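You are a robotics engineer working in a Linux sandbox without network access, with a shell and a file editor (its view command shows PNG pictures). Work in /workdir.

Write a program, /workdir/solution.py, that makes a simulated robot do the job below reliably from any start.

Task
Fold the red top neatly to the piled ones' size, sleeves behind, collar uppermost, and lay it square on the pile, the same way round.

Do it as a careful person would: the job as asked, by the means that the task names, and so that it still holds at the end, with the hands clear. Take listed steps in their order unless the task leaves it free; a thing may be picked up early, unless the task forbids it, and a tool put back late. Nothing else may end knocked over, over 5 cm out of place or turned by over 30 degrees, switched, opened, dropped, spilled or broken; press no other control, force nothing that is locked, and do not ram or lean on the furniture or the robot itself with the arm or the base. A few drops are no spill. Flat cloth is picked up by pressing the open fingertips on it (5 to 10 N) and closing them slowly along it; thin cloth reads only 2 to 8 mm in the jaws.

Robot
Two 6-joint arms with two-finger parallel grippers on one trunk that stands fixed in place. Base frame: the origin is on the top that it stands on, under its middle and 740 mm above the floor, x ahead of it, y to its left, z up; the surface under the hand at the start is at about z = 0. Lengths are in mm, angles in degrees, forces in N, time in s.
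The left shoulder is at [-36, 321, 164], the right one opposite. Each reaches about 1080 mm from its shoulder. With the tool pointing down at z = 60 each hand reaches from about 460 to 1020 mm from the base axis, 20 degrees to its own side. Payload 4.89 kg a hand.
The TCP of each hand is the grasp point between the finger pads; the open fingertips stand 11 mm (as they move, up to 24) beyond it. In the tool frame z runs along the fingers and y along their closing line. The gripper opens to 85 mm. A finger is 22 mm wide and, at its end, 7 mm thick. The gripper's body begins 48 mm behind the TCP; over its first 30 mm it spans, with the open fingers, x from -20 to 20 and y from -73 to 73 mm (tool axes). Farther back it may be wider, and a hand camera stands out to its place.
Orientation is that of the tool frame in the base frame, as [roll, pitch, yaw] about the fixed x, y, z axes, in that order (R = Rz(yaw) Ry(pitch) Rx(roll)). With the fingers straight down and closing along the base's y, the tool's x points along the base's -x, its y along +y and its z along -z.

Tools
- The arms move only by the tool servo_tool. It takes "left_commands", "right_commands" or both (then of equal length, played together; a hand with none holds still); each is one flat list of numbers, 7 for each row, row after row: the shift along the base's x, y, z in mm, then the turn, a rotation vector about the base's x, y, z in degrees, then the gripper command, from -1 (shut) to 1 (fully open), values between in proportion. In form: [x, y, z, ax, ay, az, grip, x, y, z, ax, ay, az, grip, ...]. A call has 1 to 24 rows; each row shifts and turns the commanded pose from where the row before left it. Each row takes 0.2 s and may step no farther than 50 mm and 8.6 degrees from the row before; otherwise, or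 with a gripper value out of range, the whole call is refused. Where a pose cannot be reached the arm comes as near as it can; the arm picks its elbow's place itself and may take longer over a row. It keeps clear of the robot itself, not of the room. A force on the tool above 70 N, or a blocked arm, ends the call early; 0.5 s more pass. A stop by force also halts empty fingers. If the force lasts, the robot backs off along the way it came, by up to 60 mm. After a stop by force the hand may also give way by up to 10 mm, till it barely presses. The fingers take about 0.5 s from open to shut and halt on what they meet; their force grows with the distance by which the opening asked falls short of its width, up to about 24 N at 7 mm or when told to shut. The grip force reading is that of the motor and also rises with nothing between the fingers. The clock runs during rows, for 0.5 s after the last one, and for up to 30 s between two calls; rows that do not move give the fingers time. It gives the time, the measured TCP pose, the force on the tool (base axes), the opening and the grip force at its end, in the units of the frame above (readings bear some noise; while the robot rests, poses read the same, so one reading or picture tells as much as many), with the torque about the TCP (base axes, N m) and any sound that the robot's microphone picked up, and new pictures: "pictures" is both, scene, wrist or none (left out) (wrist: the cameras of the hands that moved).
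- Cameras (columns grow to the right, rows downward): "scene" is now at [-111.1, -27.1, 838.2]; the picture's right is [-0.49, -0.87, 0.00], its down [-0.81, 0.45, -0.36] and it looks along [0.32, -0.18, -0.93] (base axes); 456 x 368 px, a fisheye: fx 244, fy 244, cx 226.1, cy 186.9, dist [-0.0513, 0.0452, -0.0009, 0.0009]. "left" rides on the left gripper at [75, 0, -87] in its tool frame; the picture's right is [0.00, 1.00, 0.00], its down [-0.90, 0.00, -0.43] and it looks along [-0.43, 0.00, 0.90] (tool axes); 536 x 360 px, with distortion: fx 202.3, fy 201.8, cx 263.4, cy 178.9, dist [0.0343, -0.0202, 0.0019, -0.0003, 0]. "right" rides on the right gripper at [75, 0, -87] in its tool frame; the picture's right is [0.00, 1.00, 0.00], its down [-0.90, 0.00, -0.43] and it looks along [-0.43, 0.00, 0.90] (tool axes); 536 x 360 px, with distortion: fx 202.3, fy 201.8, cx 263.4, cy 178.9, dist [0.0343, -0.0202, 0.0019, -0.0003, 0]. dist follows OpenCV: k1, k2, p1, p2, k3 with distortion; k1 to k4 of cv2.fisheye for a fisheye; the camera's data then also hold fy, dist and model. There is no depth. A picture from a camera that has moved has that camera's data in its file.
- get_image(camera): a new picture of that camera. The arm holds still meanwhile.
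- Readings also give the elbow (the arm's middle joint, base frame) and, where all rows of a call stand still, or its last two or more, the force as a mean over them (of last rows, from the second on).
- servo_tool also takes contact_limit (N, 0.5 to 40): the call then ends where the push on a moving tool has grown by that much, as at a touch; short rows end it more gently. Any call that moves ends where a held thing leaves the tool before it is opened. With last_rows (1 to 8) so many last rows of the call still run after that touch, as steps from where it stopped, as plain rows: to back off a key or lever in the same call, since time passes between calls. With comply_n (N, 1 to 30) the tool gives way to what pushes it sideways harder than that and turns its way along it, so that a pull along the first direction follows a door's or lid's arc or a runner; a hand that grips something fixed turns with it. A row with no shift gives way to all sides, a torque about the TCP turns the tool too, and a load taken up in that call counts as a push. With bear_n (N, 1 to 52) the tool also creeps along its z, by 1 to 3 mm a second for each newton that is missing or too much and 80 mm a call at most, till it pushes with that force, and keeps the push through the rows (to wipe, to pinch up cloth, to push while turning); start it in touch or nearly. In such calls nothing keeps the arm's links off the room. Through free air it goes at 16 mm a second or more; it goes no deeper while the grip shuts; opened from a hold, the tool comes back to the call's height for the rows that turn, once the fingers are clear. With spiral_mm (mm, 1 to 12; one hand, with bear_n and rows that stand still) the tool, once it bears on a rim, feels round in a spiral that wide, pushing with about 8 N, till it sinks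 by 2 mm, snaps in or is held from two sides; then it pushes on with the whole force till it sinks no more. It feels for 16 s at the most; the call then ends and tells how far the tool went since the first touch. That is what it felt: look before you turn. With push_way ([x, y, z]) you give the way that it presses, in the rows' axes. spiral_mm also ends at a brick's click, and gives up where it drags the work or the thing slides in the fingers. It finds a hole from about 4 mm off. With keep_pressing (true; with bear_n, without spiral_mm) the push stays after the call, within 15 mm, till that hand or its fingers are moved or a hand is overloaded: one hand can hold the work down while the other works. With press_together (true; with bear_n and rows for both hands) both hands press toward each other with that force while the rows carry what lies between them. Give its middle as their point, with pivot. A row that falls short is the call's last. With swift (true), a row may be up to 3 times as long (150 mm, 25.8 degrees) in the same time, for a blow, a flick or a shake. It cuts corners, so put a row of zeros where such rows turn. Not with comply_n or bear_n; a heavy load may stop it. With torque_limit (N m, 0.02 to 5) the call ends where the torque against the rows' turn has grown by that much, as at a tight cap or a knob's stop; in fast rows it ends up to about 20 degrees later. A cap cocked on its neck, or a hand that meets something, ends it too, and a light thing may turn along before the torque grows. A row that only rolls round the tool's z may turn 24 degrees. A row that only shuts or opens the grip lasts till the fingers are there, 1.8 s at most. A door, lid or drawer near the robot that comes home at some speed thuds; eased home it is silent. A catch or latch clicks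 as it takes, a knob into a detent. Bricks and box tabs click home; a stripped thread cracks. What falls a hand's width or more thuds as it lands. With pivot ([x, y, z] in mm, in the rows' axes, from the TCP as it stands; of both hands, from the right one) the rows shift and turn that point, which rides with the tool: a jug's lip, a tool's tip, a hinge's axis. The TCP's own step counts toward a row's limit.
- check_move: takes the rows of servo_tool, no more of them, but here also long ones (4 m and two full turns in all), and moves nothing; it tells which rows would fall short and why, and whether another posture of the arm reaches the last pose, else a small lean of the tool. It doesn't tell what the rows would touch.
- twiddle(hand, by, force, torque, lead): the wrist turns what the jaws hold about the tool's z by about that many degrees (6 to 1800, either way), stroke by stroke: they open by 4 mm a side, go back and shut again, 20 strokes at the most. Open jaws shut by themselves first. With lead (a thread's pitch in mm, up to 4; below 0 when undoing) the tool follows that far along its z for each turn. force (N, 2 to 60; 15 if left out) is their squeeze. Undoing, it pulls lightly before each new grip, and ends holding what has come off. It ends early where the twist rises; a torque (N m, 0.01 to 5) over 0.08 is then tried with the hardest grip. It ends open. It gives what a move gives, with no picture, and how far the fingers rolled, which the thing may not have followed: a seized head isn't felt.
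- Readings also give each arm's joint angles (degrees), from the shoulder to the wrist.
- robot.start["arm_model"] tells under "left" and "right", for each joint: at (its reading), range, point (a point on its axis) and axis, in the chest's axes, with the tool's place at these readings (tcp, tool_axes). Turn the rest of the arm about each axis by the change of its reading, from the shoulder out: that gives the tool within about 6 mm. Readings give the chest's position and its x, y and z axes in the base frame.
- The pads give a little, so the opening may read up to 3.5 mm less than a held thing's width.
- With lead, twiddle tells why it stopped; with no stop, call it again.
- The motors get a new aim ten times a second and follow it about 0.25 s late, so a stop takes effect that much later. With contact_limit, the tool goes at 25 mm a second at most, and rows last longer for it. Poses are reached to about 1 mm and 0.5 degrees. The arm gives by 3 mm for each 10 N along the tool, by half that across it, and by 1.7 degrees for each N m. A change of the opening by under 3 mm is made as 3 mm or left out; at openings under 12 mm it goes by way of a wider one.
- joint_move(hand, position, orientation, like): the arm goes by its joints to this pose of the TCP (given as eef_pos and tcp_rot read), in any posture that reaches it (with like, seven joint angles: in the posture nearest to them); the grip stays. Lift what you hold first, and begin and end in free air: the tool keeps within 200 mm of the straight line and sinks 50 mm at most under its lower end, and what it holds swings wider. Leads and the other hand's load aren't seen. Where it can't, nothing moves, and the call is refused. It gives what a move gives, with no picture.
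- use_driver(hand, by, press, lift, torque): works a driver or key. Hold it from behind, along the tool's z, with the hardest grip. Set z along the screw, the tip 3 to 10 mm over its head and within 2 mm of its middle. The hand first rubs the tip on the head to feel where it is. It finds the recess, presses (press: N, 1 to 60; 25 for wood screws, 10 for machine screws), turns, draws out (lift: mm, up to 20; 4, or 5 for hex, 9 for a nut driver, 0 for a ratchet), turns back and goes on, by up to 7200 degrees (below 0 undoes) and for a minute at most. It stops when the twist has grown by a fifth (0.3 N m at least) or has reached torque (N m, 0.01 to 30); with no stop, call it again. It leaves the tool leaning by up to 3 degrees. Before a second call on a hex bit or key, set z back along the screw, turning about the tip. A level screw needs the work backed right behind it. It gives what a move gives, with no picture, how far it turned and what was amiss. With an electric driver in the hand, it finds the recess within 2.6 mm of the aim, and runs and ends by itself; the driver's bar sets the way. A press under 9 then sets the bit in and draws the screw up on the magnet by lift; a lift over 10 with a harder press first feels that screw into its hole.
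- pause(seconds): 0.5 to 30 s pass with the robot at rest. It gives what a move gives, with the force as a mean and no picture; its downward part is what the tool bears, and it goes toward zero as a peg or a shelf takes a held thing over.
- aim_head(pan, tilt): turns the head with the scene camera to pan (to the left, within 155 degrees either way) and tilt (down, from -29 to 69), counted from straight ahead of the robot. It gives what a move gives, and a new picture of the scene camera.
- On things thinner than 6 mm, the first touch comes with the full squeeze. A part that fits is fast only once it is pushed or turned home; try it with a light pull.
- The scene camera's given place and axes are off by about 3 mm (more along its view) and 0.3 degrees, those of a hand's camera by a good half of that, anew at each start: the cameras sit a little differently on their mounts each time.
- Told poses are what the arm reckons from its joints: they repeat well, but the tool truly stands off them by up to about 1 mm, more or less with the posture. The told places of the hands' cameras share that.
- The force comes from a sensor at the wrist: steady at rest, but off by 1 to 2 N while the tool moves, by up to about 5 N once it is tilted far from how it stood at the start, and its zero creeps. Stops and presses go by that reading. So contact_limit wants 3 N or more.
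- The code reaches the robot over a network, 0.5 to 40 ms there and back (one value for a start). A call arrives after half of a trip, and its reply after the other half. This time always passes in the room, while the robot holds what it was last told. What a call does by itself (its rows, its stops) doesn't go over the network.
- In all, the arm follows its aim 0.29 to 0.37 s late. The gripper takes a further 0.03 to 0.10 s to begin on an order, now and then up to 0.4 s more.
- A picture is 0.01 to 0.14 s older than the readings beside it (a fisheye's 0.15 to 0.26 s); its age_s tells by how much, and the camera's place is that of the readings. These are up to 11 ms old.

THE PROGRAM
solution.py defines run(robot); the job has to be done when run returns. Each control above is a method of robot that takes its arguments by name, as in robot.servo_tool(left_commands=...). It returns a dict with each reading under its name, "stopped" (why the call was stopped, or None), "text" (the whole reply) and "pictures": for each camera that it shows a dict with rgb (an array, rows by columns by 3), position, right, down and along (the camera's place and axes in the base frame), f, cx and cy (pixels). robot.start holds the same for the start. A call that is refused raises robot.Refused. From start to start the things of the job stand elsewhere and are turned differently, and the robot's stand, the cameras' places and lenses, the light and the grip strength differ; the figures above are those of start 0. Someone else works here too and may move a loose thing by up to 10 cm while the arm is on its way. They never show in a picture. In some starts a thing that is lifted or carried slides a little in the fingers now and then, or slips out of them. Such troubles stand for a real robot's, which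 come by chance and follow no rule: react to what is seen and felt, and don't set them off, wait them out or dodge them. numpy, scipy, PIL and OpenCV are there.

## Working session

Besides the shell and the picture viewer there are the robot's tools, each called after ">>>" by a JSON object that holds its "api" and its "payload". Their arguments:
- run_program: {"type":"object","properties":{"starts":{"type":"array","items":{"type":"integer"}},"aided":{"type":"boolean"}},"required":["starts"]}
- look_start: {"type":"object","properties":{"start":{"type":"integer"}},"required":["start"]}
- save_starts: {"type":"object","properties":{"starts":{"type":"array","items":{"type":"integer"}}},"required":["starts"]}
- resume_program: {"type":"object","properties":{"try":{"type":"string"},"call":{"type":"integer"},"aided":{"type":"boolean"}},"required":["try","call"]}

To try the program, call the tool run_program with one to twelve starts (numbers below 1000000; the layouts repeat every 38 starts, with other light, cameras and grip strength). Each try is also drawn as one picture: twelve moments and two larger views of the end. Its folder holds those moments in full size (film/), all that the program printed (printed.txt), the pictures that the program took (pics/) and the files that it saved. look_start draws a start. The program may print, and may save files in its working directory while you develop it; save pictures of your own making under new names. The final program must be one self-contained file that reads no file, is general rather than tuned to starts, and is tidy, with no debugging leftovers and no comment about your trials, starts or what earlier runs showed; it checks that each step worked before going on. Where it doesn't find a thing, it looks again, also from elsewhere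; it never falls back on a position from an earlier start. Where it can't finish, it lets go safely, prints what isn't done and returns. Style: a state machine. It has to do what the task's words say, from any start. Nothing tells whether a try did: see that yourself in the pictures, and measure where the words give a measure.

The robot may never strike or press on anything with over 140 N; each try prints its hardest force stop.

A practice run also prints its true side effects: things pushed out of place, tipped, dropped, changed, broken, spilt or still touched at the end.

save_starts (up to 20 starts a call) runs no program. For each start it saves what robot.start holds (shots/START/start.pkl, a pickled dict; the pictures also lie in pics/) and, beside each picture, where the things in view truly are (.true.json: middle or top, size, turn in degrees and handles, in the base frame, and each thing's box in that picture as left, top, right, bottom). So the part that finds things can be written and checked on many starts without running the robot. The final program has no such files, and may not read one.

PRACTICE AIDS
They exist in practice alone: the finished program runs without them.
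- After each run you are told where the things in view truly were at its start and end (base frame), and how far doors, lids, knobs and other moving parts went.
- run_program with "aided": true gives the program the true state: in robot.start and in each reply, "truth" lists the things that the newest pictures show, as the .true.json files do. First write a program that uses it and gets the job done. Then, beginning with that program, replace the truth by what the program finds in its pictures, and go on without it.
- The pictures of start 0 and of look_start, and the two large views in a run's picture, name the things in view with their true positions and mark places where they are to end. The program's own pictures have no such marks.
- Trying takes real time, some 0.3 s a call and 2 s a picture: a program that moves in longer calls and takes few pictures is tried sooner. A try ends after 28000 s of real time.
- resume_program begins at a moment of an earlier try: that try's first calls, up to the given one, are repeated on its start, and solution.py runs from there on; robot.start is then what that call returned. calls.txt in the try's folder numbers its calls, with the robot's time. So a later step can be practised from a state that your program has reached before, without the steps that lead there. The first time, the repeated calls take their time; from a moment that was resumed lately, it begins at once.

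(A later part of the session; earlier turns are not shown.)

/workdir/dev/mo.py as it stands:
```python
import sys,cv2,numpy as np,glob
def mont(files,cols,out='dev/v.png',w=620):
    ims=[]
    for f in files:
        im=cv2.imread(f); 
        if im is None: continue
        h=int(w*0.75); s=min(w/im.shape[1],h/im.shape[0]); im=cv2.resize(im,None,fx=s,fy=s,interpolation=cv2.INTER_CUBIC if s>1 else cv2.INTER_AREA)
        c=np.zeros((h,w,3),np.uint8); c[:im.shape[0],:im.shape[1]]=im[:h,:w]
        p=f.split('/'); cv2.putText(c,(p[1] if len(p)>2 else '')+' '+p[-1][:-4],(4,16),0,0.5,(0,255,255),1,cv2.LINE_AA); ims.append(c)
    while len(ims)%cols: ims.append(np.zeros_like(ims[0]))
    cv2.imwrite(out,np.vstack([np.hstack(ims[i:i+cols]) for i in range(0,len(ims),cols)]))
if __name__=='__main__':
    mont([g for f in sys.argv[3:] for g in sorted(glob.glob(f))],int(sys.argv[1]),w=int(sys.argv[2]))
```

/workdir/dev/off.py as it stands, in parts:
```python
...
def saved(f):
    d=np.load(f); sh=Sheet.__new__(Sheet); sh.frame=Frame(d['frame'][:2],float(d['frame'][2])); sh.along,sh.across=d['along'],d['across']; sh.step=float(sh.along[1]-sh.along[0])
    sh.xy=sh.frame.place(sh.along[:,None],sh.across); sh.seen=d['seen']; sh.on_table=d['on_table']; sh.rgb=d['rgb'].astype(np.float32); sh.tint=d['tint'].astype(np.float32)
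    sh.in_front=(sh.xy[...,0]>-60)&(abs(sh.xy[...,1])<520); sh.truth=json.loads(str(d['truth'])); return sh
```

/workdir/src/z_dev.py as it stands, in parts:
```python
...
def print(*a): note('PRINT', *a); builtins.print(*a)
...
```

```bash
cd /workdir && for s in 1 2; do echo "== $s"; grep -v '^      T' runs/029_start$s/log.txt | sed -n '/STATE read_face/,$p' | sed -E 's/ r=[0-9]+//; s/ +/ /g; s/([0-9])\.([] ])/\1\2/g' | cut -c1-230 | head -90; done
```

```text
== 1
STATE read_face
#39 servo8 t=95.3 [450 470 352] w30.3 f[ 0 -0 -0] [293 42 334] w84.9 f[-1 0 -1]
neck [391 37] 7.6 misfit 10.6 hem -6.0 width 308.0
#40 servo4 t=97.1 [450 470 352] w30.3 f[ 0 -0 0] [387 -27 104] w84.9 f[0 1 0]
 seam -2.7 -60.0 0 88 -18.1
front False TRUE -1.0
STATE fold_side
#41 servo5 t=99.1 [450 470 352] w30.3 f[ 0 -0 -0] [294 71 334] w84.9 f[-1 -0 -0]
corner -1 -20.5 143.0
cuff -1 [ 456 -172] [ 478 -186] -176.6
 plans [(43, 14)]
#42 servo7 t=101.8 [ 24 152 50] w36.3 f[ 0 -0 0] [ 311 -197 45] w63.9 f[1 0 0]
#43 servo5 t=108.7 [ 38 163 27] w2.4 f[-1 2 16] [ 311 -197 25] w4.8 f[-0 1 0]
#44 servo17 t=112.8 [ 94 220 38] w2.4 f[ 2 -2 1] [347 213 115] w4.8 f[-1 -0 0]
#45 servo4 t=114.2 [117 247 149] w22.5 f[ 1 -1 0] [347 213 116] w4.8 f[-0 0 -0]
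STATE draw_crease
#46 servo4 t=115.9 [450 470 354] w22.5 f[ 0 0 -0] [347 212 115] w4.8 f[-0 0 0]
 edges 2 [123 123 123 123 123 125 127 125 123 119 115 111 105 95]
crease -1 29.0 17.0 cuff 185.0 -133.7 90.0
#47 servo3 t=117.2 [451 470 353] w22.5 f[-0 0 0] [412 234 116] w4.8 f[-0 0 -0]
 edges 2 [109 111 111 113 113 111 111 115 113 111 109 105 101 91]
crease -1 17.0 11.0 cuff 215.0 -195.3 90.0
#48 servo2 t=118.4 [451 470 354] w22.5 f[-0 0 0] [451 250 116] w4.8 f[-1 -0 -0]
 edges 2 [93 93 95 95 95 95 95 93 93 89 87 85 56 56]
crease -1 1.0 -9.0 cuff 230.0 -234.5 90.0
STATE lay_sleeve
#49 servo12 t=121.6 [451 469 353] w22.5 f[ 0 -0 -0] [230 216 44] w4.8 f[ 2 1 -2]
#50 servo4 t=123.0 [451 469 353] w22.5 f[-0 -0 -0] [230 215 122] w50.1 f[ 3 1 -2]
STATE fold_side
#51 servo8 t=125.5 [450 470 353] w22.5 f[-0 0 0] [293 70 334] w85.2 f[-1 -0 0]
corner 1 16.5 153.0
cuff 1 [502 127] [528 120] -172.0
 plans [(36, 20)]
#52 servo7 t=128.1 [260 321 51] w36.3 f[ 0 -1 1] [560 -23 45] w63.9 f[-0 1 0]
#53 servo5 t=135.0 [248 308 28] w2.7 f[ 0 -1 6] [560 -23 25] w6.3 f[-0 0 -0]
#54 servo17 t=139.1 [162 243 37] w2.4 f[ 0 -0 2] [154 23 115] w6.3 f[1 0 0]
#55 servo4 t=140.5 [134 218 150] w21.6 f[-0 -0 1] [154 23 115] w6.3 f[0 0 0]
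STATE draw_crease
#56 servo4 t=142.2 [450 470 354] w21.6 f[ 0 -0 0] [154 23 115] w6.3 f[ 1 -0 0]
#57 servo4 t=144.7 [398 108 188] w85.2 f[-0 -0 0] [154 23 115] w6.3 f[ 0 -0 0]
 edges 1.5 [104 102 104 105 108 108 110 108 107 104 102 102 101 101]
crease 1 10.0 8.0 cuff 185.0 -133.7 90.0
#58 servo1 t=145.6 [398 108 188] w85.2 f[ 0 -0 -0] [142 4 115] w6.3 f[ 0 1 -0]
#59 servo1 t=146.6 [398 108 188] w85.2 f[ 0 -0 0] [142 4 115] w6.3 f[ 0 1 -0]
 edges 1.5 [ 92 92 95 95 97 99 99 101 101 99 98 98 98 96]
crease 1 1.0 4.0 cuff 190.0 -155.9 90.0
STATE lay_sleeve
#60 servo4 t=148.3 [451 470 340] w85.2 f[ 0 -0 0] [142 4 115] w6.3 f[ 1 1 -0]
#61 servo10 t=151.3 [451 470 340] w85.2 f[ 0 -0 0] [144 141 45] w6.0 f[ 2 0 -0]
#62 servo4 t=152.8 [451 470 340] w85.2 f[0 0 0] [145 141 127] w50.1 f[ 0 1 -2]
STATE fold_in_half
#63 servo5 t=155.5 [450 469 340] w85.2 f[ 0 -0 0] [266 100 264] w85.2 f[-0 0 -1]
sides [ 92 92 92 93 95 98 102 108 113 111 110 108 111 111 107 105 104] [77 80 79 80 82 83 83 85 88 91 91 92 92 92 91 94 92]
 plans [(4, 18)]
#64 servo9 t=158.7 [439 26 49] w39.9 f[1 0 0] [347 -72 50] w39.9 f[ 0 -0 0]
#65 servo5 t=165.3 [426 40 27] w3.9 f[-1 -0 8] [333 -57 26] w1.5 f[-0 -0 2]
#66 servo6 t=167.3 [501 -35 134] w3.6 f[-0 0 -0] [ 399 -129 135] w1.5 f[-0 0 -1]
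drawn 470.0 span 376.5 hem 119.0 expected 133.5
#67 servo12 t=170.7 [256 220 48] w3.6 f[ 0 -0 1] [151 127 50] w1.2 f[-0 0 1]
#68 servo5 t=172.6 [239 238 137] w24.3 f[ 0 -0 -0] [136 141 140] w24.3 f[0 0 0]
STATE lay_on_pile
#69 servo7 t=175.0 [450 470 354] w24.3 f[-0 -0 -0] [ 450 -470 354] w24.3 f[-0 0 -0]
#70 servo8 t=177.5 [450 470 353] w24.3 f[-0 -0 -0] [ 560 -305 222] w85.2 f[-0 1 -0]
 seam 7.7 19.5 -12 46 13.4
 seam 5.4 22.5 12 52 -5.4
 seam 37.2 25.5 6 58 17.3
 seam 0.3 37.5 6 58 -5.6
pile Pile(frame=Frame(origin=([ 567., -315]), heading=(205.74983769482998)), length=(201.61297689127383), width=(184.093011944702), height=50.0) 29.6
#71 servo6 t=180.6 [450 470 353] w24.3 f[ 0 -0 -0] [268 110 273] w85.2 f[ 0 1 -0]
package [-2 14] 2.8 204.6 199.4
 plans [(13, 18)]
#72 servo8 t=184.7 [386 103 45] w60.9 f[0 0 1] [300 11 46] w60.3 f[0 1 0]
#73 servo5 t=191.2 [365 123 27] w36.9 f[-0 -0 8] [278 31 29] w25.5 f[ 2 -2 10]
#74 servo24 t=196.9 [ 420 -313 236] w9.3 f[ 1 -1 -0] [ 476 -437 237] w6.9 f[ 2 1 -1]
#75 servo14 t=200.3 [ 618 -218 90] w9.3 f[ 0 -2 2] [ 675 -336 90] w6.9 f[-0 0 0]
#76 servo5 t=202.1 [ 652 -199 183] w32.1 f[ 1 -0 -0] [ 712 -317 184] w32.1 f[ 0 0 -1]
STATE verify
#77 servo13 t=205.8 [450 470 353] w32.1 f[ 0 -0 0] [ 567 -314 328] w85.2 f[ 1 0 -1]
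#78 servo8 t=208.3 [450 470 353] w32.1 f[ 0 -0 0] [ 450 -470 340] w85.2 f[1 1 0]
FINAL [-2 -4] 0.2 195.0 213.0 over 15.5 31.9 pile 201.6 184.1
== 2
STATE read_face
#38 servo10 t=98.2 [450 470 353] w29.6 f[0 0 0] [308 -42 335] w85.1 f[-1 0 -1]
neck [397 -14] -11.3 misfit 8.2 hem 35.0 width 306.0
#39 servo5 t=100.2 [450 470 353] w29.6 f[ 0 -0 -0] [330 54 104] w85.1 f[0 0 0]
 seam 5.7 -36.0 12 88 -65.0
front False TRUE -1.0
STATE fold_side
#40 servo5 t=102.2 [450 470 353] w29.6 f[-0 -0 0] [277 -21 336] w85.1 f[-1 0 0]
corner -1 37.0 146.0
cuff -1 [ 485 -176] [ 514 -184] 166.5
 plans [(46, 9)]
#41 servo9 t=105.4 [535 35 44] w63.5 f[0 0 1] [ 270 -289 53] w36.1 f[-0 0 0]
#42 servo5 t=111.9 [536 34 26] w4.2 f[ 2 -1 5] [ 256 -279 29] w3.0 f[ 1 -1 6]
#43 servo17 t=116.0 [113 -37 115] w4.2 f[ 1 -0 0] [ 178 -236 40] w3.0 f[0 0 0]
#44 servo5 t=117.7 [113 -37 115] w4.2 f[ 1 -0 0] [ 156 -214 150] w22.4 f[-1 1 0]
STATE draw_crease
#45 servo5 t=119.5 [113 -37 115] w4.2 f[ 1 -0 0] [ 449 -469 354] w22.4 f[-0 -0 -0]
#46 servo7 t=121.9 [113 -37 115] w4.2 f[ 1 -0 0] [363 -78 188] w85.1 f[-0 -0 0]
 edges 1.5 [ 97 99 99 100 100 102 102 103 103 103 103 103 102 100]
crease -1 5.0 9.0 cuff 185.0 -133.7 90.0
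 plan 9 5 4.8 fingers-foot left 1 2 [ 98 -41 90] [19 -6] [ 61 9 115 108 103 41]
#47 servo2 t=123.1 [106 -44 117] w4.2 f[ 1 -1 1] [364 -79 189] w85.1 f[-0 -0 0]
#48 servo1 t=124.0 [105 -44 117] w4.2 f[ 1 -1 1] [376 -99 191] w85.1 f[-0 0 0]
 edges 1.5 [94 94 96 97 98 99 99 99 99 99 99 99 99 98]
crease -1 2.0 5.0 cuff 175.0 -140.9 90.0
STATE lay_sleeve
#49 servo8 t=126.5 [106 -44 117] w4.2 f[ 1 -1 1] [ 449 -470 341] w85.1 f[-0 -0 0]
#50 servo10 t=129.2 [ 122 -151 45] w4.2 f[-0 0 -0] [ 449 -470 341] w85.1 f[-0 -1 0]
#51 servo4 t=130.7 [ 121 -150 129] w50.5 f[-1 -0 -2] [ 450 -470 341] w85.1 f[-0 -0 -0]
STATE fold_side
#52 servo8 t=133.4 [449 470 351] w50.2 f[0 0 0] [278 -22 337] w85.1 f[-1 -0 0]
corner 1 24.5 139.0
cuff 1 [455 160] [480 168] 175.9
 plans [(49, 14)]
#53 servo7 t=135.9 [240 199 45] w63.8 f[0 0 0] [ 35 -141 53] w36.5 f[-0 1 0]
#54 servo5 t=142.5 [240 198 25] w6.1 f[0 0 1] [ 50 -151 28] w1.9 f[-2 1 5]
#55 servo17 t=146.6 [ 331 -186 114] w4.9 f[-0 0 -0] [ 106 -200 39] w1.9 f[-1 1 1]
#56 servo11 t=149.1 [ 331 -186 114] w4.9 f[ 0 0 -0] [ 112 -210 105] w22.0 f[ 1 -0 1] right hand out of reach, approached as far as the arm can: row 9 (row 9: the arm would meet the robot's body; short by 12.0 mm and 11.0 degrees)
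ASTRAY right 37 [ 130 -231 122] [-64 46]
PRINT fold_side: a move was stopped: the arm fell short
STATE hang_again
STATE hand_over
 plan 305 2 -21.2 room right 0 9 [ 121 -225 76] [-26 42] [ 76 -4 136 94 57 32]
#57 servo9 t=150.5 [ 331 -186 115] w4.9 f[0 0 0] [ 151 -231 158] w22.0 f[-0 1 0] right hand out of reach, approached as far as the arm can: row 3 (row 3: the arm would meet the other arm; short by 10.0 mm and 8.0 degrees)
ASTRAY right 430 [ 450 -470 330] [0 0]
PRINT hand_over: the right hand finds no way
STATE start_over
 plan 1250 -63 -63.4 room right 0 9 [ 145 -242 131] [15 27] [ 39 -19 132 83 79 -9]
PRINT let_go: the right hand finds no way
#58 servo1 t=152.3 [ 331 -187 114] w50.2 f[0 0 0] [ 151 -233 156] w50.2 f[-0 2 0]
STATE take_heap
#59 servo7 t=156.3 [450 469 351] w50.2 f[ 0 -0 0] [ 151 -233 156] w50.2 f[-0 1 0]
 plan 739 -65 -64.7 room right 0 11 [ 145 -242 131] [15 27] [ 39 -20 132 83 79 -9]
PRINT take_heap: the right hand finds no way
STATE start_over
#60 servo1 t=157.5 [450 470 351] w50.2 f[ 0 -1 0] [ 151 -233 156] w50.2 f[-1 1 0]
STATE take_heap
 plan 739 -65 -64.7 room right 0 11 [ 145 -242 131] [15 27] [ 39 -20 132 83 79 -9]
PRINT take_heap: the right hand finds no way
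STATE start_over
#61 servo1 t=158.7 [450 470 351] w50.2 f[ 0 -1 0] [ 151 -233 156] w50.2 f[-1 1 0]
STATE take_heap
 plan 739 -65 -64.7 room right 0 11 [ 145 -242 131] [15 27] [ 39 -20 132 83 79 -9]
PRINT take_heap: the right hand finds no way
STATE start_over
#62 servo1 t=159.9 [450 470 351] w50.2 f[ 0 -1 0] [ 151 -233 156] w50.2 f[-0 1 0]
STATE take_heap
 plan 739 -65 -64.7 room right 0 11 [ 145 -242 131] [15 27] [ 39 -20 132 83 79 -9]
PRINT take_heap: the right hand finds no way
STATE start_over
#63 servo1 t=161.1 [450 470 351] w50.2 f[ 0 -1 0] [ 151 -233 156] w50.2 f[-1 1 0]
STATE take_heap
 plan 739 -65 -64.7 room right 0 11 [ 145 -242 131] [15 27] [ 39 -20 132 83 79 -9]
PRINT take_heap: the right hand finds no way
STATE start_over
#64 servo1 t=162.3 [450 470 351] w50.2 f[ 0 -1 0] [ 151 -233 156] w50.2 f[-1 1 0]
STATE take_heap
 plan 739 -65 -64.7 room right 0 11 [ 145 -242 131] [15 27] [ 39 -20 132 83 79 -9]
PRINT take_heap: the right hand finds no way
#65 servo1 t=163.6 [450 470 351] w50.2 f[ 0 -1 0] [ 151 -233 156] w50.2 f[-0 1 0]
PRINT Not done: the top is not folded on the pile.
```

```bash
cd /workdir && for s in 14 22 26 0; do echo "== $s"; grep -v '^      T' runs/029_start$s/log.txt | sed -n '/STATE read_face/,$p' | sed -E 's/ r=[0-9]+//; s/ +/ /g; s/([0-9])\.([] ])/\1\2/g' | cut -c1-250 | awk '/PRINT/{n++} {if(n<3)print}' | grep -E -B1 'PRINT|ASTRAY|crease|front|plan|sides|package|reach' | head -50; done
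```

```text
== 14
 seam 26.6 -43.0 0 66 448.4
front True TRUE 1.0
--
cuff -1 [ 492 -125] [ 518 -128] -167.7
 plans [(46, 12)]
--
#41 servo4 t=105.2 [118 -37 116] w4.4 f[ 0 -0 0] [ 126 -222 150] w22.1 f[ 2 -1 -1]
STATE draw_crease
--
 edges 1.5 [108 108 109 109 109 109 108 108 106 106 106 105 103 101]
crease -1 15.0 11.0 cuff 185.0 -133.7 90.0
--
 edges 1.5 [105 105 106 106 106 106 106 106 106 105 105 103 102 100]
crease -1 12.0 9.0 cuff 195.0 -144.6 140.0
--
 edges 1.5 [94 96 96 96 96 97 99 99 97 97 97 96 97 96]
crease -1 2.0 3.0 cuff 202.5 -172.6 140.0
--
cuff 1 [498 120] [522 108] -177.5
 plans [(46, 13)]
--
#55 servo7 t=133.5 [ 304 -222 115] w5.1 f[ 0 0 -1] [ 114 -215 151] w22.4 f[ 1 -0 -0]
STATE draw_crease
 plan 132 1 0.8 knuckle/knuckle right 2 9 [ 175 -271 157] [-22 52] [ 63 -12 131 75 50 42]
#56 servo7 t=134.8 [ 304 -223 115] w5.1 f[-1 -0 -0] [ 212 -286 206] w22.4 f[0 0 0] right hand out of reach, approached as far as the arm can: row 3 (row 3: the arm would meet the other arm; short by 3.0 mm and 2.0 degrees)
ASTRAY right 335 [ 450 -470 330] [0 0]
PRINT draw_crease: the right hand finds no way
--
STATE hand_over
 plan 1235 -73 -72.6 room right 0 7 [ 209 -295 178] [ 9 21] [ 22 -32 132 83 74 -9]
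PRINT hand_over: the right hand finds no way
STATE start_over
 plan 1235 -73 -72.6 room right 0 7 [ 209 -295 178] [ 9 21] [ 22 -32 132 83 74 -9]
== 22
 seam 6.3 -50.0 -9 88 -119.4
front False TRUE -1.0
--
cuff -1 [ 497 -164] [ 524 -160] 168.5
 plans [(54, 4)]
--
#44 servo5 t=115.5 [523 74 26] w4.8 f[0 0 0] [ 253 -276 29] w3.3 f[ 0 -0 7]
 plan 24 4 4.5 fingers-foot left 8 9 [102 -29 90] [49 20] [ 40 7 127 102 134 12]
--
#46 servo5 t=121.5 [120 -22 113] w4.4 f[ 1 0 -0] [ 142 -207 148] w21.8 f[-1 1 0]
STATE draw_crease
--
 edges 1.5 [107 106 108 111 112 112 112 113 114 114 112 111 108 103]
crease -1 14.0 17.0 cuff 185.0 -133.7 90.0
--
 edges 1.5 [102 103 102 100 99 97 96 95 94 94 96 94 93 90]
crease -1 8.0 0.0 cuff 177.5 -136.6 140.0
--
 edges 1.5 [97 96 96 97 96 96 96 94 93 93 91 88 85 81]
crease -1 2.0 -6.0 cuff 197.5 -160.3 140.0
--
cuff 1 [472 129] [498 136] 168.8
 plans [(47, 15)]
--
#59 servo17 t=152.1 [ 328 -172 114] w6.3 f[-0 0 -0] [ 93 -210 39] w1.9 f[-1 1 0]
#60 servo11 t=154.5 [ 328 -171 114] w6.3 f[-0 0 0] [ 100 -217 96] w21.8 f[-0 2 -1] right hand out of reach, approached as far as the arm can: row 9 (row 9: the arm would meet the robot's body; short by 17.0 mm and 14.0 degrees)
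ASTRAY right 46 [ 117 -240 122] [-64 46]
PRINT fold_side: a move was stopped: the arm fell short
--
STATE hand_over
#61 servo11 t=155.4 [ 328 -171 114] w6.3 f[-0 1 -0] [ 100 -217 96] w21.8 f[ 0 2 -1] right hand out of reach, approached as far as the arm can: row 1 (row 1: the arm would meet the robot's body; short by 21.0 mm and 20.0 degrees)
ASTRAY right 503 [ 450 -470 330] [0 0]
PRINT hand_over: the right hand finds no way
STATE start_over
#62 servo11 t=156.2 [ 328 -171 114] w6.3 f[-0 1 -0] [ 100 -217 96] w21.8 f[-0 2 -2] right hand out of reach, approached as far as the arm can: row 1 (row 1: the arm would meet the robot's body; short by 21.0 mm and 20.0 degrees)
ASTRAY right 503 [ 450 -470 330] [0 0]
== 26
 seam 9.0 -35.0 3 66 72.7
front True TRUE -1.0
--
cuff -1 [ 513 -192] [ 540 -192] 159.8
 plans [(54, 14)]
--
#45 servo5 t=121.2 [ 74 -77 116] w4.8 f[-1 -0 -0] [ 139 -249 150] w22.4 f[-0 -0 1]
STATE draw_crease
--
 edges 1.5 [ 96 96 96 97 98 100 103 106 109 111 111 111 111 111]
crease -1 2.0 17.0 cuff 185.0 -133.7 90.0
--
 edges 1.5 [ 96 96 96 97 97 100 100 99 97 99 100 100 102 102]
crease -1 2.0 6.0 cuff 150.0 -133.7 90.0
STATE lay_sleeve
 plan 309 -15 -14.6 upper/wrist right 7 9 [ 450 -470 330] [0 0] [-27 -17 105 88 90 -27]
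--
STATE fold_side
 plan 293 -16 -16.3 fingers/shoulder left 1 14 [ 93 -196 115] [26 32] [ 58 15 120 152 129 100]
--
cuff 1 [480 155] [506 160] -175.6
 plans [(54, 13)]
--
#56 servo5 t=151.0 [192 191 26] w6.7 f[-0 -0 -0] [ 28 -183 28] w3.6 f[-1 -1 6]
#57 servo17 t=154.1 [ 265 -105 206] w6.4 f[-2 -0 -0] [ 49 -199 71] w3.1 f[ 0 -1 1] right hand out of reach, approached as far as the arm can: row 12 (row 12: the arm would meet the other arm; short by 4.0 mm and 1.0 degrees)
ASTRAY right 64 [ 80 -239 12] [34 20]
ASTRAY left 146 [ 304 -204 90] [34 -6]
PRINT fold_side: a move was stopped: the arm fell short
--
#60 servo1 t=157.5 [ 268 -102 246] w6.4 f[-2 -0 -1] [ 113 -114 70] w59.9 f[ 1 -1 1]
#61 servo8 t=158.9 [ 268 -102 246] w6.4 f[-2 -1 -1] [ 184 -181 189] w59.9 f[ 1 -1 1] right hand out of reach, approached as far as the arm can: row 3 (row 3: the arm would meet the other arm; short by 22.0 mm and 12.0 degrees)
ASTRAY right 423 [ 450 -470 330] [0 0]
PRINT hand_over: the right hand finds no way
STATE start_over
 plan 452 -22 -21.7 wrist/camera right 0 9 [ 182 -192 159] [ 7 36] [ 49 -8 120 79 73 6]
#62 servo6 t=160.0 [ 268 -102 246] w6.4 f[-2 0 -1] [ 184 -181 190] w59.9 f[ 0 -1 1] right hand out of reach, approached as far as the arm can: row 1 (row 1: the arm would meet the other arm; short by 34.0 mm and 18.0 degrees)
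ASTRAY right 423 [ 450 -470 330] [0 0]
== 0
 seam 1.6 -26.0 -9 66 -5471.5
front False TRUE -1.0
--
cuff -1 [ 475 -166] [ 498 -184] 166.8
 plans [(32, 40)]
--
#44 servo4 t=118.9 [745 106 150] w22.0 f[-0 0 0] [659 -95 114] w4.7 f[-0 -0 -0]
STATE draw_crease
--
 edges 2 [89 85 81 75 71 65 59 56 56 56 56 56 56 56]
crease -1 -13.0 -38.0 cuff 185.0 -133.7 90.0
--
cuff 1 [475 136] [500 128] -177.5
 plans [(33, 22)]
--
#52 servo4 t=141.8 [734 115 149] w22.0 f[0 0 0] [513 127 117] w4.3 f[ 1 1 -0]
STATE draw_crease
--
 edges 2 [111 107 105 101 99 95 93 89 85 81 79 75 71 65]
crease 1 11.0 -19.0 cuff 185.0 -133.7 90.0
--
 edges 2 [107 103 101 97 95 93 89 85 83 79 77 73 69 65]
crease 1 7.0 -21.0 cuff 220.0 -167.2 90.0
--
 edges 2 [101 101 99 95 91 89 87 83 79 77 75 71 67 63]
crease 1 5.0 -23.0 cuff 230.0 -184.7 90.0
--
 edges 2 [99 97 95 93 91 89 87 83 79 77 73 71 67 63]
crease 1 1.0 -23.0 cuff 230.0 -194.9 90.0
--
#59 servo5 t=153.9 [450 469 355] w22.0 f[ 1 -1 1] [567 6 264] w85.3 f[ 0 0 -0]
sides [ 89 90 93 98 101 104 104 102 101 102 101 96 90 84 78 72 66] [ 92 94 98 103 107 112 113 112 109 101 94 84 74 64 51 39 26]
 plans [(3, 25)]
--
#67 servo3 t=178.5 [451 470 354] w24.5 f[ 0 -1 0] [524 -18 274] w85.3 f[ 0 0 -0]
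package [-25 -52] 3.6 205.0 249.8
PRINT lay_on_pile: the folded top is not the size of the pile
```

```bash
cd /workdir && ls runs/029_start1; cat dev/sv.py; python3 dev/mo.py 3 520 'runs/029_start1/s*flat*.png' 'runs/029_start1/s*strip*.png' 'runs/029_start1/s*package*.png' 'runs/029_start1/s*final*.png'
```

```text
calls.txt
film
film.png
job_0000.0_survey.pkl
job_0002.5_clear_shoulder.pkl
job_0018.5_choose_places.pkl
job_0019.7_take_heap.pkl
job_0031.0_hand_over.pkl
job_0042.1_hand_over.pkl
job_0062.6_stretch.pkl
job_0074.8_take_hem.pkl
job_0091.9_read_face.pkl
job_0097.1_fold_side.pkl
job_0114.2_draw_crease.pkl
job_0118.4_lay_sleeve.pkl
job_0123.0_fold_side.pkl
job_0140.5_draw_crease.pkl
job_0146.6_lay_sleeve.pkl
job_0152.8_fold_in_half.pkl
job_0172.6_lay_on_pile.pkl
job_0202.1_verify.pkl
log.txt
pics
printed.txt
s01_pile.npz
s01_pile.png
s02_tip.npz
s02_tip.png
s03_tip.npz
s03_tip.png
s04_tip.npz
s04_tip.png
s05_hem.npz
s05_hem.png
s06_flat.npz
s06_flat.png
s07_neck.npz
s07_neck.png
s08_flat.npz
s08_flat.png
s09_crease.npz
s09_crease.png
s10_crease.npz
s10_crease.png
s11_crease.npz
s11_crease.png
s12_flat.npz
s12_flat.png
s13_crease.npz
s13_crease.png
s14_crease.npz
s14_crease.png
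s15_strip.npz
s15_strip.png
s16_drawn.npz
s16_drawn.png
s17_pile.npz
s17_pile.png
s18_package.npz
s18_package.png
s19_final.npz
s19_final.png
solution.py
"""montage of saved sheets cropped in their own frame: sv.py COLS SCALE a0 a1 c globs"""
import sys; sys.path.insert(0,'/workdir/dev')
from off import *
def crop(f,a0,a1,c,k,lines=(-100,100)):
    sh=saved(f); al=np.arange(a1,a0,-1/k); ac=np.arange(c,-c,-1/k)
    v=((al[:,None]-sh.along[0])/sh.step+0*ac).astype(np.float32); u=((ac-sh.across[0])/sh.step+0*al[:,None]).astype(np.float32)
    im=np.clip(cv2.remap(sh.rgb,u,v,cv2.INTER_CUBIC),0,255).astype(np.uint8)[:,:,::-1].copy()
    for x in lines: im[::4,int((c-x)*k)]=(0,255,255)
    p=f.split('/'); cv2.putText(im,p[-2].replace('_start','/')+' '+p[-1][:-4],(3,12),0,.42,(0,255,255),1,cv2.LINE_AA); return im
def grid(ims,cols):
    while len(ims)%cols: ims.append(ims[0]*0)
    cv2.imwrite('/workdir/dev/v.png',np.vstack([np.hstack(ims[i:i+cols]) for i in range(0,len(ims),cols)]))
if __name__=='__main__':
    cols=int(sys.argv[1]); k,a0,a1,c=map(float,sys.argv[2:6])
    grid([crop(f,a0,a1,c,k) for g in sys.argv[6:] for f in sorted(glob.glob(g))],cols)
```

View /workdir/dev/v.png

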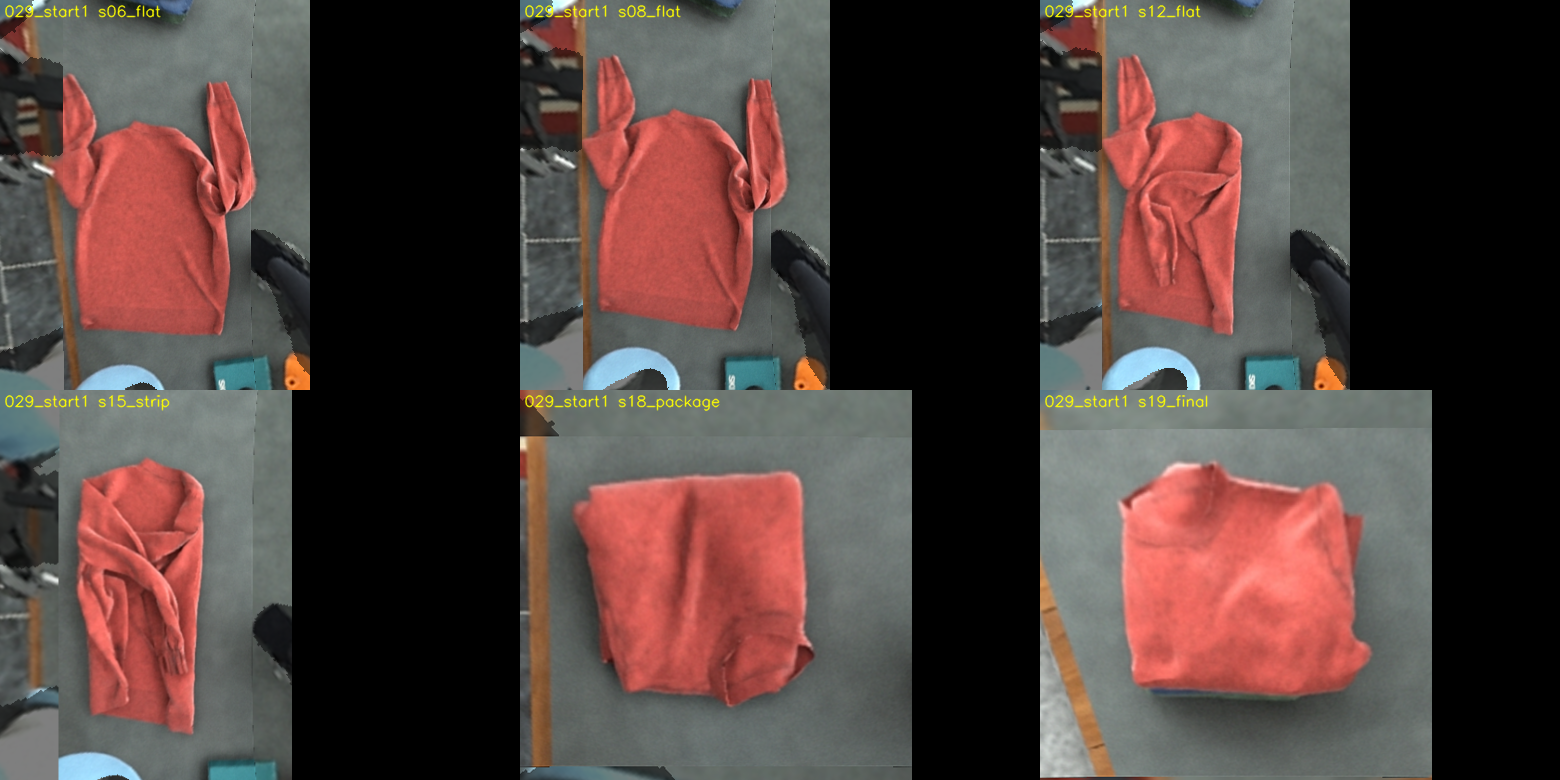

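```bash
cd /workdir && cat dev/off.py; python3 dev/mo.py 6 260 'runs/029_start0/s*flat*.png' 'runs/029_start0/s*strip*.png' 'runs/029_start0/s*package*.png' 'runs/029_start2/s*flat*.png' 'runs/029_start14/s*flat*.png' 'runs/029_start22/s*flat*.png' 'runs/029_start26/s*flat*.png'; grep -h neck runs/029_start*/log.txt | grep -v '^      T'
```

```text
"""offline perception on saved pictures"""
import sys,os,glob,json
NOTE=[1]
def note(*a):
    if NOTE[0]: print(*[('%.1f'%x if isinstance(x,(float,np.floating)) else x) for x in a],end=' ')
for f in 'a_base b_arms c_see'.split(): exec(open(f'/workdir/src/{f}.py').read())
np.set_printoptions(precision=0,suppress=True,linewidth=200)
def cam(f):
    c=json.load(open(f[:-4]+'.json')); c=c.get('camera',c) if isinstance(c.get('camera'),dict) else c
    c={k:(np.array(v) if isinstance(v,list) else v) for k,v in c.items()}; c['rgb']=cv2.imread(f)[:,:,::-1].copy(); c.setdefault('f',c.get('fx')); return c
class FA:
    def __init__(s,f):
        s.c=cam(f); s.room=Room(edges=[Edge(toward(45),390),Edge(toward(-45),790)])
    def look(s,n): return s.c
    def links(s,h): return {}
def saved(f):
    d=np.load(f); sh=Sheet.__new__(Sheet); sh.frame=Frame(d['frame'][:2],float(d['frame'][2])); sh.along,sh.across=d['along'],d['across']; sh.step=float(sh.along[1]-sh.along[0])
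    sh.xy=sh.frame.place(sh.along[:,None],sh.across); sh.seen=d['seen']; sh.on_table=d['on_table']; sh.rgb=d['rgb'].astype(np.float32); sh.tint=d['tint'].astype(np.float32)
    sh.in_front=(sh.xy[...,0]>-60)&(abs(sh.xy[...,1])<520); sh.truth=json.loads(str(d['truth'])); return sh
neck [412.  21.] 4.5 misfit 4.4 hem -3.0 width 316.0
neck [391.  37.] 7.6 misfit 10.6 hem -6.0 width 308.0
neck [383.   3.] 0.1 misfit 3.5 hem 35.0 width 304.0
neck [397. -14.] -11.3 misfit 8.2 hem 35.0 width 306.0
neck [387.  -6.] -9.2 misfit 7.4 hem 18.0 width 310.0
neck [385.  17.] -4.2 misfit 6.6 hem 34.0 width 308.0
```

View /workdir/dev/v.png

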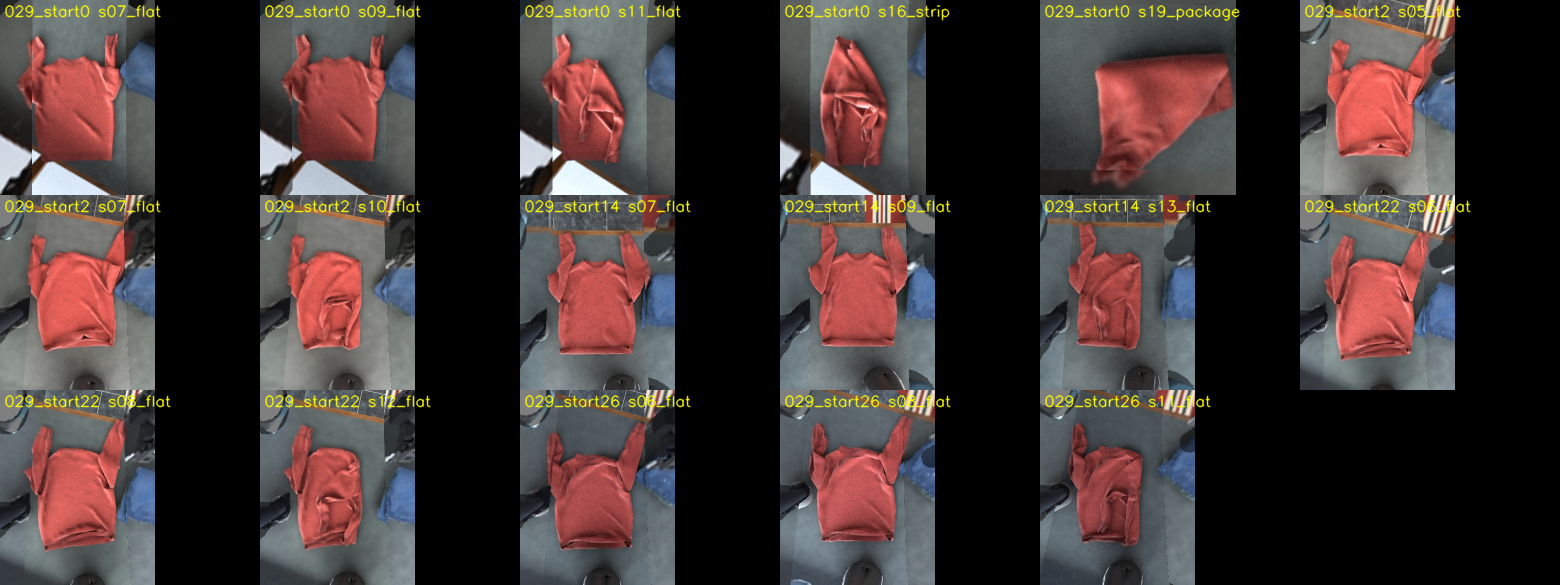

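```bash
cd /workdir && python3 dev/sv.py 3 0.95 -30 560 270 'runs/029_start0/s07*flat*.npz' 'runs/029_start1/s06*flat*.npz' 'runs/029_start2/s05*flat*.npz' 'runs/029_start14/s07*flat*.npz' 'runs/029_start22/s06*flat*.npz' 'runs/029_start26/s06*flat*.npz'
```

```text
(no output)
```

View /workdir/dev/v.png

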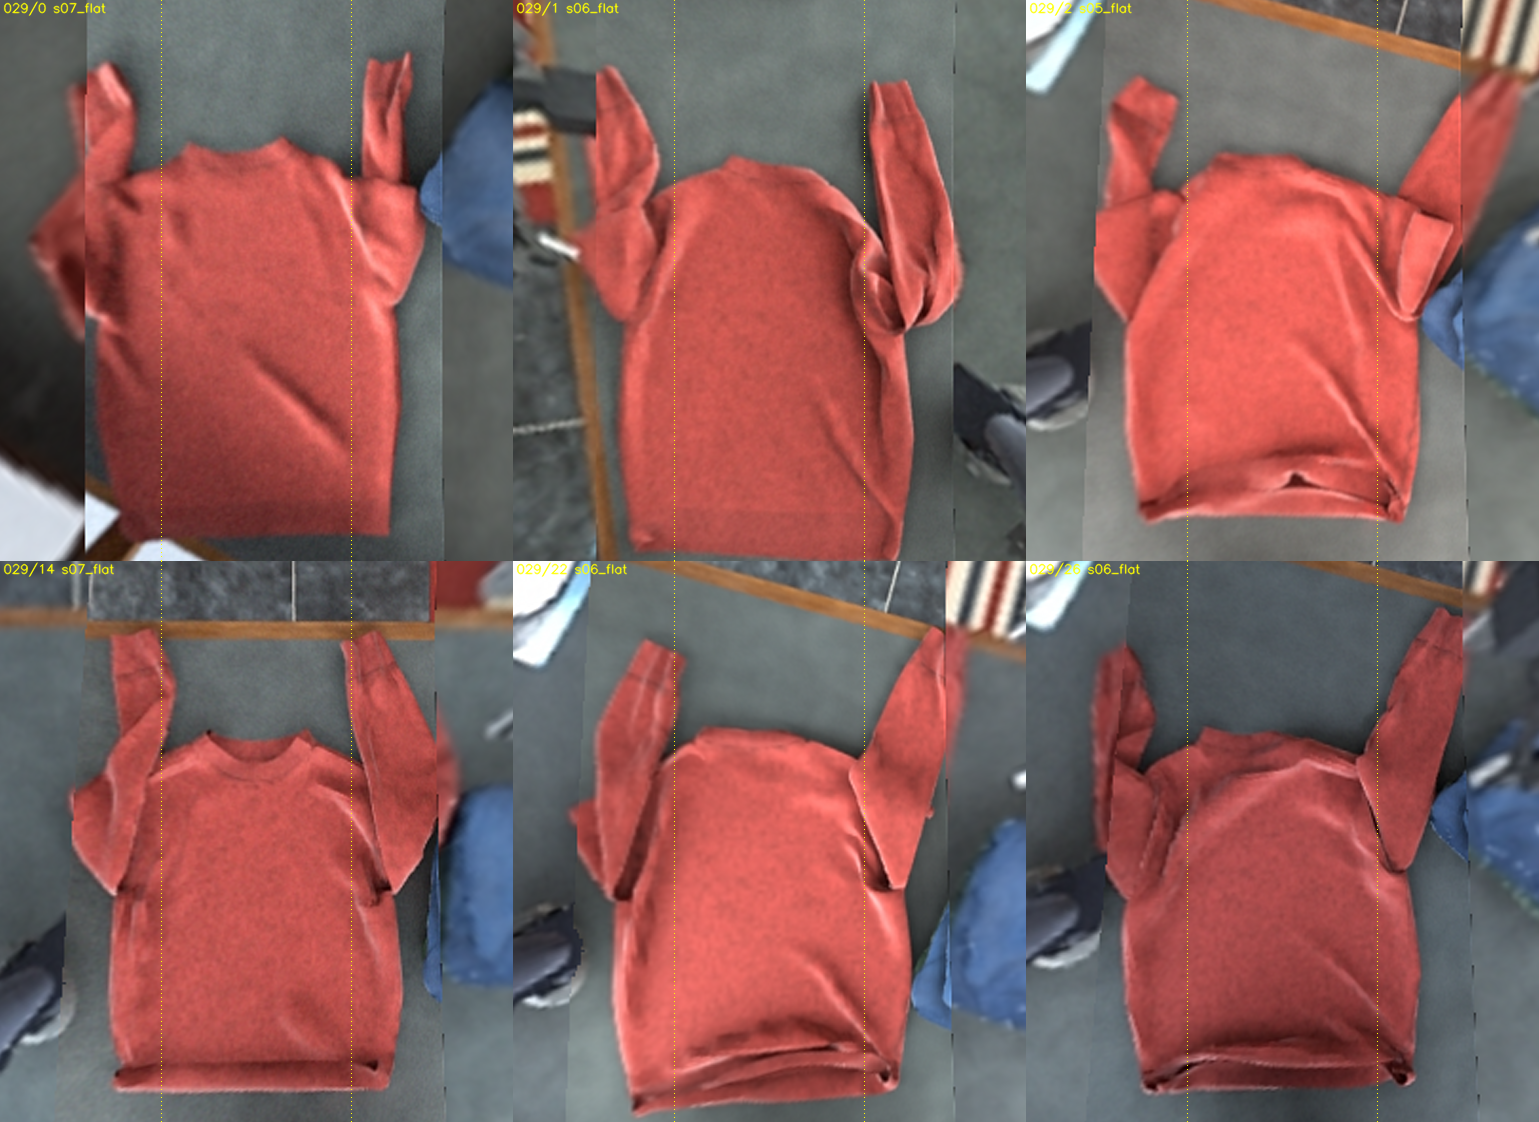

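```bash
cd /workdir && python3 dev/sv.py 3 2.0 -130 40 125 'runs/029_start*/s*neck*.npz'; cat runs/029_start1/printed.txt | tail -5; grep '^      T' runs/029_start1/log.txt | tail -2; python3 - <<'E'
import sys; sys.path.insert(0,'dev')
from off import *
sh=saved(glob.glob('runs/029_start1/s19*.npz')[0]); print(sh.truth)
E
```

```text
      T [ 535. -271.   57.] [ 571. -390.   71.] [ 453. -269.   63.] [ 609. -352.   69.] neck [ 506. -412.   65.] 0.2
      T [ 535. -271.   57.] [ 571. -390.   71.] [ 453. -269.   63.] [ 609. -352.   69.] neck [ 506. -412.   65.] 0.2
{'name': 'red thermal top', 'centre': [583.0, -299.0, 68.0], 'corners': [[461.0, -238.0, 61.0], [545.0, -446.0, 58.0], [689.0, -352.0, 69.0], [613.0, -188.0, 71.0]], 'top_z': 97.0, 'own_corners': [[535.0, -271.0, 57.0], [571.0, -390.0, 71.0], [453.0, -269.0, 63.0], [609.0, -352.0, 69.0]], 'lies_open': 0.23, 'neck': [506.0, -412.0, 65.0]}
```

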